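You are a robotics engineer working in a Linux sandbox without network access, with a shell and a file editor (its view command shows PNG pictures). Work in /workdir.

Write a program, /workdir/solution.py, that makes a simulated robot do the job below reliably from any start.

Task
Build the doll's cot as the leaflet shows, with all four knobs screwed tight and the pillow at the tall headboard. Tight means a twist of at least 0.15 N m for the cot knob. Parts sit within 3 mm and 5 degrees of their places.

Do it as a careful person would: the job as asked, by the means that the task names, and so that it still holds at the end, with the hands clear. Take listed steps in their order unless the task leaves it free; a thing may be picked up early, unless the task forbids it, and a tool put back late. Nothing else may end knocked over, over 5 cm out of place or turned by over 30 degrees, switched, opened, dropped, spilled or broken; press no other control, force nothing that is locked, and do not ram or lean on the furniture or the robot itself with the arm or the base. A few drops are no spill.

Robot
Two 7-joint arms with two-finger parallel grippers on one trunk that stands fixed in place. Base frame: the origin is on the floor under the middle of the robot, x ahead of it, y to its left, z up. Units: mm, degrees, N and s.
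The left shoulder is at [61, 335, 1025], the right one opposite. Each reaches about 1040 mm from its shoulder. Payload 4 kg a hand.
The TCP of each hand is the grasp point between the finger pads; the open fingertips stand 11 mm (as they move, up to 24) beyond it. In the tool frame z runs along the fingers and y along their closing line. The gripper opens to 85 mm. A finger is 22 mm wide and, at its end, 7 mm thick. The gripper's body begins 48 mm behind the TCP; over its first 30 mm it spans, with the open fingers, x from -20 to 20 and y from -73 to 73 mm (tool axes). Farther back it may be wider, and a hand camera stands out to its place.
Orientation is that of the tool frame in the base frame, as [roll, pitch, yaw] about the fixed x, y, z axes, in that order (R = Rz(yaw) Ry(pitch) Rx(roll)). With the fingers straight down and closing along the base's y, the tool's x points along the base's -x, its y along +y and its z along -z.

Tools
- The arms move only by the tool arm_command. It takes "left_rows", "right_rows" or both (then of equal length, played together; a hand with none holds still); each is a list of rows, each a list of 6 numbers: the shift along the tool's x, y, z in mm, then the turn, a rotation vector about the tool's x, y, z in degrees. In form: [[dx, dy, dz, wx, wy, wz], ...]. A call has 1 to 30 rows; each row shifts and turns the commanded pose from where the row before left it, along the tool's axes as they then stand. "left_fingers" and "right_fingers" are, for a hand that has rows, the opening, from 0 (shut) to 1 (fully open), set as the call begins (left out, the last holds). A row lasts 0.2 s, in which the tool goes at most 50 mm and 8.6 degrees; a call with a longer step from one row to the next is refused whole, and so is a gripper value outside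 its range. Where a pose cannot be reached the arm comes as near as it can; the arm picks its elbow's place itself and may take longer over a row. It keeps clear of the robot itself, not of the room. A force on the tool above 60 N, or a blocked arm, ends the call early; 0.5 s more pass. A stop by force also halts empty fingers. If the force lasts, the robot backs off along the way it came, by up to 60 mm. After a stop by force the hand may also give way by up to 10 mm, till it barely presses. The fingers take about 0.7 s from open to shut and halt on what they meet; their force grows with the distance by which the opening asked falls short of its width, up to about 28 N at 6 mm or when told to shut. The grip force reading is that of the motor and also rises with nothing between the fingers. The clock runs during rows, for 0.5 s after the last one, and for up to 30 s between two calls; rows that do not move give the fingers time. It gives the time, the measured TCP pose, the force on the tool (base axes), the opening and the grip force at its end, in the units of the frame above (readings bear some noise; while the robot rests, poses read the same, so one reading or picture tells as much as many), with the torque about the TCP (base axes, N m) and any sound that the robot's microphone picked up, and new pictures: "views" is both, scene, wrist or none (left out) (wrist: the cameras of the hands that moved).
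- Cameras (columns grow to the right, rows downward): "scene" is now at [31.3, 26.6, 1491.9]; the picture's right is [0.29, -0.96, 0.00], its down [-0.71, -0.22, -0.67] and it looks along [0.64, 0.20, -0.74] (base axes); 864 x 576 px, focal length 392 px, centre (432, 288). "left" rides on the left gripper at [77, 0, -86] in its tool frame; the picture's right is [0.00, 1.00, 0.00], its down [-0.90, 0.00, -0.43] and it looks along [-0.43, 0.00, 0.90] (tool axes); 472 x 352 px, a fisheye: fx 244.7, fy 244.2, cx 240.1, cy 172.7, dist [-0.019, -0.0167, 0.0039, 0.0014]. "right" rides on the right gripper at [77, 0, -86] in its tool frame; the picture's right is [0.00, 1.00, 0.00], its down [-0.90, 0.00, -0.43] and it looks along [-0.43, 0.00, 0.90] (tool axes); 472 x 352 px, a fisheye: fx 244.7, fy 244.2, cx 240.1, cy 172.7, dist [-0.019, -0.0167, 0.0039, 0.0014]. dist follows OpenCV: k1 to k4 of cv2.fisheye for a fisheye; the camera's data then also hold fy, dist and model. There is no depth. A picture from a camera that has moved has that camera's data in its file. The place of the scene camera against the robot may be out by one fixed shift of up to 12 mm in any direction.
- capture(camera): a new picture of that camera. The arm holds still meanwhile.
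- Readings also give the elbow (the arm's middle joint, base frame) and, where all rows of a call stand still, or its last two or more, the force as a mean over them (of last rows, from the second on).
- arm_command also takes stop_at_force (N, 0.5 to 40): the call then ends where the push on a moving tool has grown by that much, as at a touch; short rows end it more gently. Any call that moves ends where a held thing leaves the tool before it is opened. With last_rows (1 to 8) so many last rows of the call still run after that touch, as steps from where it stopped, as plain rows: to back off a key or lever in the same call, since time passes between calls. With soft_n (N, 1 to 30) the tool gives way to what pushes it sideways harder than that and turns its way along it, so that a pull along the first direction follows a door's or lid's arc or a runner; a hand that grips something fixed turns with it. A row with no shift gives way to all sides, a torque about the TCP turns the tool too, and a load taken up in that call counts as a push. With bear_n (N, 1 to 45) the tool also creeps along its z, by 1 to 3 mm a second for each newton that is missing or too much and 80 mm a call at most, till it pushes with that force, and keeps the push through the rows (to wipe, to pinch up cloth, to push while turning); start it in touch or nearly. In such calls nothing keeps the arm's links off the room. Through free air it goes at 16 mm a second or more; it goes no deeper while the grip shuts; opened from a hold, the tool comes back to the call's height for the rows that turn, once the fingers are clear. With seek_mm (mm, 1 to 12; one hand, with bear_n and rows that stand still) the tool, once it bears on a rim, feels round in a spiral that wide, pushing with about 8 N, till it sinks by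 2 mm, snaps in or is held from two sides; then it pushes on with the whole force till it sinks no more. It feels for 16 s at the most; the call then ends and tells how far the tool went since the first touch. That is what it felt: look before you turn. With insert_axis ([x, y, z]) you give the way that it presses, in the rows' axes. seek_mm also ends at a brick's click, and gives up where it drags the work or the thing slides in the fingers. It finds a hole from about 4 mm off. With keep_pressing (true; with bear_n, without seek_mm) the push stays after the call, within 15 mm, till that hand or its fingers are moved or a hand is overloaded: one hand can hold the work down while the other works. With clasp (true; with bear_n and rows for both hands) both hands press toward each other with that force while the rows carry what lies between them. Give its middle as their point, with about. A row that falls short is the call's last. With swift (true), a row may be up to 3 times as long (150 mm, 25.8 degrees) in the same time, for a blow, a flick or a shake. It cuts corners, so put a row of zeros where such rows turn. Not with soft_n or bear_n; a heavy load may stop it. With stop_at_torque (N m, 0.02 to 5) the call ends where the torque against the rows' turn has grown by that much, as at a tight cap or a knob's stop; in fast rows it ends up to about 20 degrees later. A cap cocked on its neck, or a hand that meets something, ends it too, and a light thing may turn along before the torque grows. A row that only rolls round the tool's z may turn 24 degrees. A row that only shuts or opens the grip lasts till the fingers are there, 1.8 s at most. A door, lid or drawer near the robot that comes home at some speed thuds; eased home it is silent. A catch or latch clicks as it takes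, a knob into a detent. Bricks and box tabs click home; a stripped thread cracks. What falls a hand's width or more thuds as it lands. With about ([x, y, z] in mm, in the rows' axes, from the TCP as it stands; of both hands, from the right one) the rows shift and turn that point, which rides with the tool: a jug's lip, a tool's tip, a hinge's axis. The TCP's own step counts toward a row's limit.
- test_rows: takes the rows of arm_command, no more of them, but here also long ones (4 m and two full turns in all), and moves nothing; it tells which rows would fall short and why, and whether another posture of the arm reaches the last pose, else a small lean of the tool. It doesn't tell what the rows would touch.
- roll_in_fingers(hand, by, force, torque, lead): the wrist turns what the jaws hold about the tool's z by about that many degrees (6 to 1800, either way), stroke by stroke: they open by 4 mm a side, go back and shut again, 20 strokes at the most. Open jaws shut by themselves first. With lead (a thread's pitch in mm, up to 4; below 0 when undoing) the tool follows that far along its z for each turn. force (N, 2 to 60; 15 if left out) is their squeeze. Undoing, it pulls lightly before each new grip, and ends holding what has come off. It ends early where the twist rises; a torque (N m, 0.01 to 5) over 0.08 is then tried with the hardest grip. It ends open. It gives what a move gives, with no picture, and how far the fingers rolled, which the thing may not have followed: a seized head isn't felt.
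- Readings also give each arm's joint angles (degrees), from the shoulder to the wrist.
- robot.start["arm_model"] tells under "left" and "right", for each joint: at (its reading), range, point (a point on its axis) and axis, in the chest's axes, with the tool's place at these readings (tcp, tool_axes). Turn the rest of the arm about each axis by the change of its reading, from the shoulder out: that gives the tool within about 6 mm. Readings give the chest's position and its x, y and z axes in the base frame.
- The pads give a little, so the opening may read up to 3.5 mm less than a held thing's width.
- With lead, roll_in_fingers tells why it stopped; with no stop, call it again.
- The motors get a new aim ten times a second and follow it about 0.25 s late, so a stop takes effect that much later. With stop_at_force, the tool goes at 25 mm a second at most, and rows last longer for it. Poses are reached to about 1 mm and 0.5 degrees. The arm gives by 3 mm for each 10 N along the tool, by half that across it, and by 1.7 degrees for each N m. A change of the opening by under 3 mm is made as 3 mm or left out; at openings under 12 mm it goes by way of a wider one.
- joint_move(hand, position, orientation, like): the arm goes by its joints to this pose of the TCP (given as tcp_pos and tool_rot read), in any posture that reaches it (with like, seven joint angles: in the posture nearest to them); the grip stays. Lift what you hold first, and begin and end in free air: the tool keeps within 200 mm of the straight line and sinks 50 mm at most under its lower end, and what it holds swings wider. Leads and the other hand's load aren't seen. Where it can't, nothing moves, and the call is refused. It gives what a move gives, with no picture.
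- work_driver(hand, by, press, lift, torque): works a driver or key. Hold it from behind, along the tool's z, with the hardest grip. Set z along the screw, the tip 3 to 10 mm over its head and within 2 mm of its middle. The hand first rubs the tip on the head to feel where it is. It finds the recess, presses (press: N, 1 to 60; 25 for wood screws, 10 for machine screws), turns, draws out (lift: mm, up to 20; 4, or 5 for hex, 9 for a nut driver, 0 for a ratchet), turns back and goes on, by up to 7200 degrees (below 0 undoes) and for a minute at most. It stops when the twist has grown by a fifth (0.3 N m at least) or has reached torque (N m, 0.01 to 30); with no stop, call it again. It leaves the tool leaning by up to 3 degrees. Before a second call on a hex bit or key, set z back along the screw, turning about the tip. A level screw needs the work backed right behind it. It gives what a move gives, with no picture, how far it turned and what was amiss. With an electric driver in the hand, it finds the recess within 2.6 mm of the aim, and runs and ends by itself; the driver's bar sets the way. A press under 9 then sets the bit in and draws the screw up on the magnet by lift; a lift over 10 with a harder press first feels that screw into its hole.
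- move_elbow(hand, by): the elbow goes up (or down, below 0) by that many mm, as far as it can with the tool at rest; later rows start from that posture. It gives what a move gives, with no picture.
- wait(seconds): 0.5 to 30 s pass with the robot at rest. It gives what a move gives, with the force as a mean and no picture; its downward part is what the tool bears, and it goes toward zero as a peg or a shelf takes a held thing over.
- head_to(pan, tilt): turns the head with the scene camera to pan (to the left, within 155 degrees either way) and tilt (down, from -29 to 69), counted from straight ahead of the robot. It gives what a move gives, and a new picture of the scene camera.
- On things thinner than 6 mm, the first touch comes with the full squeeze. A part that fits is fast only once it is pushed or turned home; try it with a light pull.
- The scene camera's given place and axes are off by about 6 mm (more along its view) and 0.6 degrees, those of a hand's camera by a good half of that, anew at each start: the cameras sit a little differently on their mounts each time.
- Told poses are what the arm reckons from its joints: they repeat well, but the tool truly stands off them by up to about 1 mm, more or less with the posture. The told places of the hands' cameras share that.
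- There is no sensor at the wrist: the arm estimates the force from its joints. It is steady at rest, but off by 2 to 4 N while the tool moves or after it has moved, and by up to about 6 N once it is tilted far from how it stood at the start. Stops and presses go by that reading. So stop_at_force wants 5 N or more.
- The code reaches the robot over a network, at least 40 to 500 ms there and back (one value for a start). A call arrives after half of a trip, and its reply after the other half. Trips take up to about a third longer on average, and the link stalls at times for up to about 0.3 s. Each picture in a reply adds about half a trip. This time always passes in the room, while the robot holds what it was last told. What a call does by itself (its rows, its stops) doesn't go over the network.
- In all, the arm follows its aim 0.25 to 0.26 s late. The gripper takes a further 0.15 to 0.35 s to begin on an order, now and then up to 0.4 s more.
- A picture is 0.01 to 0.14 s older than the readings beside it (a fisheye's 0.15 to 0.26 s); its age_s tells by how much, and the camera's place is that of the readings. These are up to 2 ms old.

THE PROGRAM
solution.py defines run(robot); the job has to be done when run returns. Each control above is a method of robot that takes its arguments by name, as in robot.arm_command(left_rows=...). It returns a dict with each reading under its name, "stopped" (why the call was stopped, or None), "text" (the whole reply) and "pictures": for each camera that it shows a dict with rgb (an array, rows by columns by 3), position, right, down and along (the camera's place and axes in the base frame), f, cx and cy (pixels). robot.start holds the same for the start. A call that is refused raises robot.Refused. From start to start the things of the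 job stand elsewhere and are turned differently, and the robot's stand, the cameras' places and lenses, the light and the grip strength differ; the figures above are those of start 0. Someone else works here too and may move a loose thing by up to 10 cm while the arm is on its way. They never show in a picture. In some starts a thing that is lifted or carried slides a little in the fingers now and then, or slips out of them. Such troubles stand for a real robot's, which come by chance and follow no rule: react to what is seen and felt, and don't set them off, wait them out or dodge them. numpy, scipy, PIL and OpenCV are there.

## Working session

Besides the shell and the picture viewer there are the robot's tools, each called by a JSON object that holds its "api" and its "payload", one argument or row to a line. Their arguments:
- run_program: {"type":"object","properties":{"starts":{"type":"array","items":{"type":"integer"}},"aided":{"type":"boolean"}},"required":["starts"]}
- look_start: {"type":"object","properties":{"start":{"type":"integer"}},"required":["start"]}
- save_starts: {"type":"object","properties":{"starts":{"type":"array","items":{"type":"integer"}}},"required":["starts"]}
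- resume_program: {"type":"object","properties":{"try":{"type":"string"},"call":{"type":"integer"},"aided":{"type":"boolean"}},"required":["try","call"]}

Start 0 reads:
t: 0.0
left_tcp_pos: [445.5, 438.6, 1034.0]
left_tool_rot: [180.0, -0.1, -179.9]
left_force: [0.0, 0.0, 0.0]
left_torque: [0.0, 0.0, 0.0]
left_opening: 85.1
left_grasp_force: 0.1
left_joint angles: [8.2, 14.5, 31.1, 93.7, -7.7, 74.0, -155.8]
left_elbow: [168.0, 321.0, 1430.9]
right_tcp_pos: [375.1, -28.4, 1094.8]
right_tool_rot: [-180.0, 0.0, 179.9]
right_force: [0.0, 0.0, 0.0]
right_torque: [0.0, 0.0, 0.0]
right_opening: 85.1
right_grasp_force: 0.0
right_joint angles: [43.6, 16.9, 0.1, 77.3, 0.0, 85.8, 136.4]
right_elbow: [152.7, -248.9, 1427.1]
chest position: [-0.1, 0.2, 1024.8]
chest axes: [[1.0, 0.0, 0.0], [0.0, 1.0, 0.0], [0.0, 0.0, 1.0]]
head pan, tilt: [17.0, 47.6]
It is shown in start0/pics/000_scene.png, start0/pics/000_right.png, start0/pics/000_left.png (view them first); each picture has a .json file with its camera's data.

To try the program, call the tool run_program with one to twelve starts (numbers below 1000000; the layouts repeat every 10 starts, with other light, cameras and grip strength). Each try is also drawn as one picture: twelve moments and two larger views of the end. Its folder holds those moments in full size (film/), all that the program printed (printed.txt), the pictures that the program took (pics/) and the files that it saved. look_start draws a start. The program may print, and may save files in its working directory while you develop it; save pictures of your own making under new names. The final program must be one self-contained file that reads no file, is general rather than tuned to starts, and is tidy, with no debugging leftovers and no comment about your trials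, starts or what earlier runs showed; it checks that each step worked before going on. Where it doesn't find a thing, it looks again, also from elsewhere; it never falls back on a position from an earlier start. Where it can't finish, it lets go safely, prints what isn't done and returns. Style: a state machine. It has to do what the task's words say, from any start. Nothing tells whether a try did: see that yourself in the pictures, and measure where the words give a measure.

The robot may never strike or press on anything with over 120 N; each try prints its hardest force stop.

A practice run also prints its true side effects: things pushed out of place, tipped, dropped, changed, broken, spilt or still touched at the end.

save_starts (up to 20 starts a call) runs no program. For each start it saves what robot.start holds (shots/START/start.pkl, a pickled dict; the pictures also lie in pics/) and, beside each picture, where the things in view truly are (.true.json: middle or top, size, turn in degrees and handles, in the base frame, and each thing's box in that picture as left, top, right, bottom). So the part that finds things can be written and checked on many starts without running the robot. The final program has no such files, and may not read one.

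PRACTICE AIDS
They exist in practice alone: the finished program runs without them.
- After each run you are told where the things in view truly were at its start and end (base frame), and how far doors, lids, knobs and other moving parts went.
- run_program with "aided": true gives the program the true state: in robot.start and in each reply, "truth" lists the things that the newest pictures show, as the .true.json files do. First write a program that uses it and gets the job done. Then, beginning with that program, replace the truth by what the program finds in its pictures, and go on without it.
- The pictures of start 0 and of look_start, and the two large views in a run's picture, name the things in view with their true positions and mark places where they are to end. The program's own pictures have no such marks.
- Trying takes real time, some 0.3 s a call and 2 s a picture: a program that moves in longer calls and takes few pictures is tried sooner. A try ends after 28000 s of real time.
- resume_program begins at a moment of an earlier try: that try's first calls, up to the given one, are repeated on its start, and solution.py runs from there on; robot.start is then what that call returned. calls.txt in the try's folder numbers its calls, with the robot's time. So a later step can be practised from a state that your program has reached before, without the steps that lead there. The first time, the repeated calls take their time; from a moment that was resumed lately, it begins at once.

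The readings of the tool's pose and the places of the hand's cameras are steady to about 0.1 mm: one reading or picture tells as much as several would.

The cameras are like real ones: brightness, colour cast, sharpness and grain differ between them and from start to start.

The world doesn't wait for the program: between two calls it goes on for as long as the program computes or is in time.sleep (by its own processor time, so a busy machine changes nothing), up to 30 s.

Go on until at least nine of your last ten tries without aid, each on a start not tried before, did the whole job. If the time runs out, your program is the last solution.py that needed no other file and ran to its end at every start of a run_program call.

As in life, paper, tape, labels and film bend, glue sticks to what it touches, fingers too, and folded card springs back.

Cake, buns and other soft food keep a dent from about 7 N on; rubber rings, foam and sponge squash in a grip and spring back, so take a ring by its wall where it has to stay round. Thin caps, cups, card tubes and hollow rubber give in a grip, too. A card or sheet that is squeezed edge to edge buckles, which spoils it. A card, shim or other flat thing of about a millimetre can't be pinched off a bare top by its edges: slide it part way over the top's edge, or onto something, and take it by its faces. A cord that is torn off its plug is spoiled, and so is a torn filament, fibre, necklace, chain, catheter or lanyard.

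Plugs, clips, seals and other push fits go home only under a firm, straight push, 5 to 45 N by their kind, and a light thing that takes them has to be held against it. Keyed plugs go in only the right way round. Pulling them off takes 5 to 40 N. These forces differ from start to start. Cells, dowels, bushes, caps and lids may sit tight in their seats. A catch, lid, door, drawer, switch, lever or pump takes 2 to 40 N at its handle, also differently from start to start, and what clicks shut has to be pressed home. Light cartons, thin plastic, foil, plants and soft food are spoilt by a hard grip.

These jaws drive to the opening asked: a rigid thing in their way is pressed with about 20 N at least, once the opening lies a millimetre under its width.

```bash
cd /workdir; ls -laR . | head -50; cat start0/pics/*.json; python3 --version; nproc; free -g
```

```text
.:
total 16
drwxr-xr-x  4 agent agent 4096 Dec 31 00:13 .
drwxr-xr-x 22 root  root  4096 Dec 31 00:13 ..
drwxr-xr-x  2 agent agent 4096 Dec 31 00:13 pics
drwxr-xr-x  3 agent agent 4096 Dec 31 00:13 start0

./pics:
total 8
drwxr-xr-x 2 agent agent 4096 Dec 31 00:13 .
drwxr-xr-x 4 agent agent 4096 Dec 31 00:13 ..

./start0:
total 12
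drwxr-xr-x 3 agent agent 4096 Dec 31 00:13 .
drwxr-xr-x 4 agent agent 4096 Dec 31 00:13 ..
drwxr-xr-x 2 agent agent 4096 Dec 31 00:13 pics

./start0/pics:
total 1208
drwxr-xr-x 2 agent agent   4096 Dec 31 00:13 .
drwxr-xr-x 3 agent agent   4096 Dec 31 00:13 ..
-rw-r--r-- 1 agent agent    271 Jan  1  1970 000_left.json
-rw-r--r-- 1 agent agent 236962 Jan  1  1970 000_left.png
-rw-r--r-- 1 agent agent    271 Jan  1  1970 000_right.json
-rw-r--r-- 1 agent agent 238392 Jan  1  1970 000_right.png
-rw-r--r-- 1 agent agent    192 Jan  1  1970 000_scene.json
-rw-r--r-- 1 agent agent 735836 Jan  1  1970 000_scene.png
{"position": [369.1, 437.9, 1121.1], "right": [-0.0014, 1.0, -0.0019], "down": [0.9035, 0.0021, 0.4285], "along": [0.4285, -0.0011, -0.9035], "f": 244.7, "cx": 240.1, "cy": 172.7, "fy": 244.2, "dist": [-0.019, -0.0167, 0.0039, 0.0014], "model": "fisheye", "age_s": 0.242}{"position": [297.8, -28.0, 1179.5], "right": [0.0006, 1.0, -0.0004], "down": [0.9025, -0.0004, 0.4307], "along": [0.4307, -0.0007, -0.9025], "f": 244.7, "cx": 240.1, "cy": 172.7, "fy": 244.2, "dist": [-0.019, -0.0167, 0.0039, 0.0014], "model": "fisheye", "age_s": 0.206}{"position": [31.3, 26.6, 1491.9], "right": [0.2916, -0.9565, 0.0], "down": [-0.7066, -0.2154, -0.674], "along": [0.6448, 0.1965, -0.7387], "f": 391.6, "cx": 432.0, "cy": 288.0, "age_s": 0.03}Python 3.13.15
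2
               total        used        free      shared  buff/cache   available
Mem:               3           0           3           0           0           3
Swap:              0           0           0
```

View /workdir/start0/pics/000_scene.png

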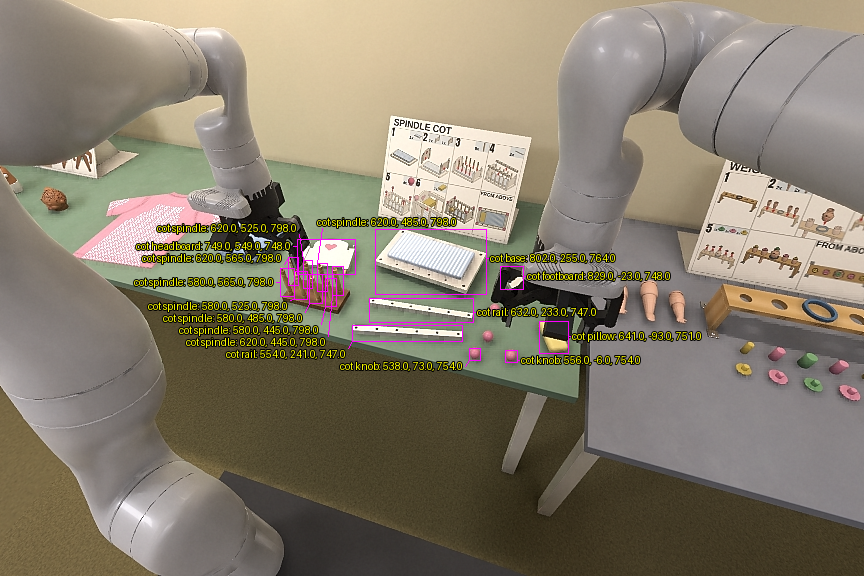

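View /workdir/start0/pics/000_right.png

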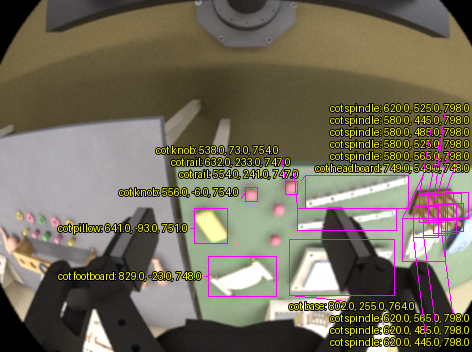

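View /workdir/start0/pics/000_left.png

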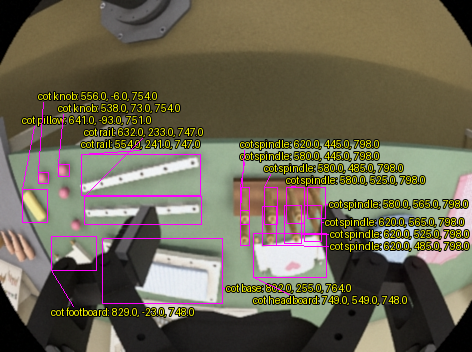

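{"api": "save_starts", "payload": {
  "starts": [0,1,2,3,4,5,6,7,8,9,10,11,12,13,14,15,16,17,18,19]
}}

```text
shots/0: start.pkl, pics/000_scene.true.json, pics/000_right.true.json, pics/000_left.true.json
shots/1: start.pkl, pics/000_scene.true.json, pics/000_right.true.json, pics/000_left.true.json
shots/2: start.pkl, pics/000_scene.true.json, pics/000_right.true.json, pics/000_left.true.json
shots/3: start.pkl, pics/000_scene.true.json, pics/000_right.true.json, pics/000_left.true.json
shots/4: start.pkl, pics/000_scene.true.json, pics/000_right.true.json, pics/000_left.true.json
shots/5: start.pkl, pics/000_scene.true.json, pics/000_right.true.json, pics/000_left.true.json
shots/6: start.pkl, pics/000_scene.true.json, pics/000_right.true.json, pics/000_left.true.json
shots/7: start.pkl, pics/000_scene.true.json, pics/000_right.true.json, pics/000_left.true.json
shots/8: start.pkl, pics/000_scene.true.json, pics/000_right.true.json, pics/000_left.true.json
shots/9: start.pkl, pics/000_scene.true.json, pics/000_right.true.json, pics/000_left.true.json
shots/10: start.pkl, pics/000_scene.true.json, pics/000_right.true.json, pics/000_left.true.json
shots/11: start.pkl, pics/000_scene.true.json, pics/000_right.true.json, pics/000_left.true.json
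shots/12: start.pkl, pics/000_scene.true.json, pics/000_right.true.json, pics/000_left.true.json
shots/13: start.pkl, pics/000_scene.true.json, pics/000_right.true.json, pics/000_left.true.json
shots/14: start.pkl, pics/000_scene.true.json, pics/000_right.true.json, pics/000_left.true.json
shots/15: start.pkl, pics/000_scene.true.json, pics/000_right.true.json, pics/000_left.true.json
shots/16: start.pkl, pics/000_scene.true.json, pics/000_right.true.json, pics/000_left.true.json
shots/17: start.pkl, pics/000_scene.true.json, pics/000_right.true.json, pics/000_left.true.json
shots/18: start.pkl, pics/000_scene.true.json, pics/000_right.true.json, pics/000_left.true.json
shots/19: start.pkl, pics/000_scene.true.json, pics/000_right.true.json, pics/000_left.true.json
```

```bash
cd /workdir; ls -R shots | head -40; python3 -c "import cv2, numpy, scipy, PIL; print(cv2.__version__, numpy.__version__, scipy.__version__, PIL.__version__)"; pip list 2>/dev/null
```

```text
shots:
0
1
10
11
12
13
14
15
16
17
18
19
2
3
4
5
6
7
8
9

shots/0:
pics
start.pkl

shots/0/pics:
000_left.json
000_left.png
000_left.true.json
000_right.json
000_right.png
000_right.true.json
000_scene.json
000_scene.png
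000_scene.true.json

shots/1:
pics
start.pkl
4.12.0 2.3.5 1.16.1 12.3.0
```

```bash
cd /workdir; cat shots/0/pics/000_scene.true.json; echo; python3 -c "
import pickle
d=pickle.load(open('shots/0/start.pkl','rb'))
for k,v in d.items():
    if k=='pictures':
        for c,p in v.items(): print(c,{a:(b.shape if hasattr(b,'shape') else b) for a,b in p.items()})
    else: print(k,v)
"
python3 -c "
import cv2
im=cv2.imread('/workdir/shots/0/pics/000_scene.png')
c=im[100:380,260:600]
cv2.imwrite('/workdir/pics/z0.png',cv2.resize(c,None,fx=4,fy=4,interpolation=cv2.INTER_CUBIC))
c=im[110:250,375:540]
cv2.imwrite('/workdir/pics/z1.png',cv2.resize(c,None,fx=8,fy=8,interpolation=cv2.INTER_CUBIC))
"
```

```text
{"time_s": 0.0, "things": [{"name": "cot base", "centre": [802.0, 255.0, 764.0], "size": [268.0, 156.0, 48.0], "yaw": -98.0, "tilt": 0, "foot_top_z": [740.0, 788.0], "box": [375, 229, 486, 294]}, {"name": "cot headboard", "centre": [749.0, 549.0, 748.0], "size": [16.0, 148.0, 137.0], "yaw": -168.0, "tilt": 90, "foot_top_z": [740.0, 756.0], "box": [297, 239, 355, 274]}, {"name": "cot footboard", "centre": [829.0, -23.0, 748.0], "size": [16.0, 148.0, 120.0], "yaw": -147.0, "tilt": 90, "foot_top_z": [740.0, 756.0], "box": [500, 266, 523, 289]}, {"name": "cot spindle", "centre": [580.0, 565.0, 798.0], "size": [12.0, 12.0, 103.0], "yaw": -90.0, "tilt": 0, "foot_top_z": [747.0, 850.0], "box": [280, 268, 294, 296]}, {"name": "cot spindle", "centre": [580.0, 525.0, 798.0], "size": [12.0, 12.0, 103.0], "yaw": -90.0, "tilt": 0, "foot_top_z": [747.0, 850.0], "box": [294, 271, 307, 299]}, {"name": "cot spindle", "centre": [580.0, 485.0, 798.0], "size": [12.0, 12.0, 103.0], "yaw": -90.0, "tilt": 0, "foot_top_z": [747.0, 850.0], "box": [309, 274, 322, 303]}, {"name": "cot spindle", "centre":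 [580.0, 445.0, 798.0], "size": [12.0, 12.0, 103.0], "yaw": -90.0, "tilt": 0, "foot_top_z": [747.0, 850.0], "box": [325, 278, 336, 306]}, {"name": "cot spindle", "centre": [620.0, 565.0, 798.0], "size": [12.0, 12.0, 103.0], "yaw": -90.0, "tilt": 0, "foot_top_z": [747.0, 850.0], "box": [288, 257, 298, 285]}, {"name": "cot spindle", "centre": [620.0, 525.0, 798.0], "size": [12.0, 12.0, 103.0], "yaw": -90.0, "tilt": 0, "foot_top_z": [747.0, 850.0], "box": [303, 260, 312, 288]}, {"name": "cot spindle", "centre": [620.0, 485.0, 798.0], "size": [12.0, 12.0, 103.0], "yaw": -90.0, "tilt": 0, "foot_top_z": [747.0, 850.0], "box": [317, 263, 327, 291]}, {"name": "cot spindle", "centre": [620.0, 445.0, 798.0], "size": [12.0, 12.0, 103.0], "yaw": -90.0, "tilt": 0, "foot_top_z": [747.0, 850.0], "box": [332, 266, 343, 295]}, {"name": "cot rail", "centre": [554.0, 241.0, 747.0], "size": [262.0, 16.0, 15.0], "yaw": -78.0, "tilt": 0, "foot_top_z": [740.0, 755.0], "box": [352, 325, 462, 341]}, {"name": "cot rail", "centre": [632.0, 233.0, 747.0], "size": [262.0, 16.0, 15.0], "yaw": 95.0, "tilt": 0, "foot_top_z": [740.0, 755.0], "box": [369, 298, 473, 322]}, {"name": "cot pillow", "centre": [641.0, -93.0, 751.0], "size": [44.0, 86.0, 22.0], "yaw": -64.0, "tilt": 0, "foot_top_z": [740.0, 762.0], "box": [539, 321, 568, 353]}, {"name": "cot knob", "centre": [538.0, 73.0, 754.0], "size": [25.0, 25.0, 27.0], "yaw": 165.0, "tilt": 0, "foot_top_z": [740.0, 767.0], "box": [469, 348, 480, 360]}, {"name": "cot knob", "centre": [556.0, -6.0, 754.0], "size": [25.0, 25.0, 27.0], "yaw": -109.0, "tilt": 0, "foot_top_z": [740.0, 767.0], "box": [505, 350, 517, 362]}]}
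stopped None
text t: 0.0
left_tcp_pos: [445.5, 438.6, 1034.0]
left_tool_rot: [180.0, -0.1, -179.9]
left_force: [0.0, 0.0, 0.0]
left_torque: [0.0, 0.0, 0.0]
left_opening: 85.1
left_grasp_force: 0.1
left_joint angles: [8.2, 14.5, 31.1, 93.7, -7.7, 74.0, -155.8]
left_elbow: [168.0, 321.0, 1430.9]
right_tcp_pos: [375.1, -28.4, 1094.8]
right_tool_rot: [-180.0, 0.0, 179.9]
right_force: [0.0, 0.0, 0.0]
right_torque: [0.0, 0.0, 0.0]
right_opening: 85.1
right_grasp_force: 0.0
right_joint angles: [43.6, 16.9, 0.1, 77.3, 0.0, 85.8, 136.4]
right_elbow: [152.7, -248.9, 1427.1]
chest position: [-0.1, 0.2, 1024.8]
chest axes: [[1.0, 0.0, 0.0], [0.0, 1.0, 0.0], [0.0, 0.0, 1.0]]
head pan, tilt: [17.0, 47.6]
t 0.0
left_tcp_pos [445.5, 438.6, 1034.0]
left_tool_rot [180.0, -0.1, -179.9]
left_force [0.0, 0.0, 0.0]
left_torque [0.0, 0.0, 0.0]
left_opening 85.1
left_grasp_force 0.1
left_joint angles [8.2, 14.5, 31.1, 93.7, -7.7, 74.0, -155.8]
left_elbow [168.0, 321.0, 1430.9]
right_tcp_pos [375.1, -28.4, 1094.8]
right_tool_rot [-180.0, 0.0, 179.9]
right_force [0.0, 0.0, 0.0]
right_torque [0.0, 0.0, 0.0]
right_opening 85.1
right_grasp_force 0.0
right_joint angles [43.6, 16.9, 0.1, 77.3, 0.0, 85.8, 136.4]
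right_elbow [152.7, -248.9, 1427.1]
chest position [-0.1, 0.2, 1024.8]
chest axes [[1.0, 0.0, 0.0], [0.0, 1.0, 0.0], [0.0, 0.0, 1.0]]
head pan, tilt [17.0, 47.6]
scene {'position': (3,), 'right': (3,), 'down': (3,), 'along': (3,), 'f': 391.6, 'cx': 432.0, 'cy': 288.0, 'age_s': 0.03, 'rgb': (576, 864, 3)}
right {'position': (3,), 'right': (3,), 'down': (3,), 'along': (3,), 'f': 244.7, 'cx': 240.1, 'cy': 172.7, 'fy': 244.2, 'dist': (4,), 'model': 'fisheye', 'age_s': 0.206, 'rgb': (352, 472, 3)}
left {'position': (3,), 'right': (3,), 'down': (3,), 'along': (3,), 'f': 244.7, 'cx': 240.1, 'cy': 172.7, 'fy': 244.2, 'dist': (4,), 'model': 'fisheye', 'age_s': 0.242, 'rgb': (352, 472, 3)}
arm_model {'left': {'at': [8.19, 14.5, 31.11, 93.73, -7.71, 74.05, -155.8], 'range': [[-175.0, 175.0], [-126.0, 126.0], [-175.0, 175.0], [2.0, 145.0], [-175.0, 175.0], [-117.0, 117.0], [-175.0, 175.0]], 'point': [[60.0, 330.0, -128.4], [60.8, 335.3, 0.0], [113.8, 334.1, 203.7], [168.3, 320.8, 406.5], [353.3, 397.2, 348.0], [446.1, 438.9, 318.7], [445.9, 438.7, 151.2]], 'axis': [[0.0, 0.0, -1.0], [0.1424, 0.9898, 0.0], [0.2478, -0.0356, 0.9682], [-0.3732, 0.9187, 0.1293], [0.876, 0.3949, -0.2769], [-0.4108, 0.9117, 0.0004], [-0.0021, -0.0005, -1.0]], 'slides': [False, False, False, False, False, False, False], 'tcp': [445.5, 438.6, 9.2], 'tool_axes': [[-1.0, -0.001, 0.0021], [-0.001, 1.0, -0.0005], [-0.0021, -0.0005, -1.0]]}, 'right': {'at': [43.6, 16.95, 0.06, 77.27, -0.04, 85.75, 136.39], 'range': [[-175.0, 175.0], [-126.0, 126.0], [-175.0, 175.0], [2.0, 145.0], [-175.0, 175.0], [-117.0, 117.0], [-175.0, 175.0]], 'point': [[60.0, -330.0, -128.4], [63.7, -333.9, 0.0], [112.5, -296.2, 201.2], [152.5, -249.3, 402.5], [298.8, -101.5, 387.2], [375.3, -28.6, 379.4], [375.2, -28.4, 211.9]], 'axis': [[0.0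, 0.0, 1.0], [-0.6896, 0.7242, 0.0], [-0.2111, -0.201, -0.9566], [-0.6889, 0.7248, -0.0003], [-0.7229, -0.687, 0.0735], [-0.6889, 0.7249, 0.0004], [-0.0001, -0.0007, 1.0]], 'slides': [False, False, False, False, False, False, False], 'tcp': [375.2, -28.3, 69.9], 'tool_axes': [[-1.0, 0.0012, -0.0001], [0.0012, 1.0, 0.0007], [0.0001, 0.0007, -1.0]]}}
```

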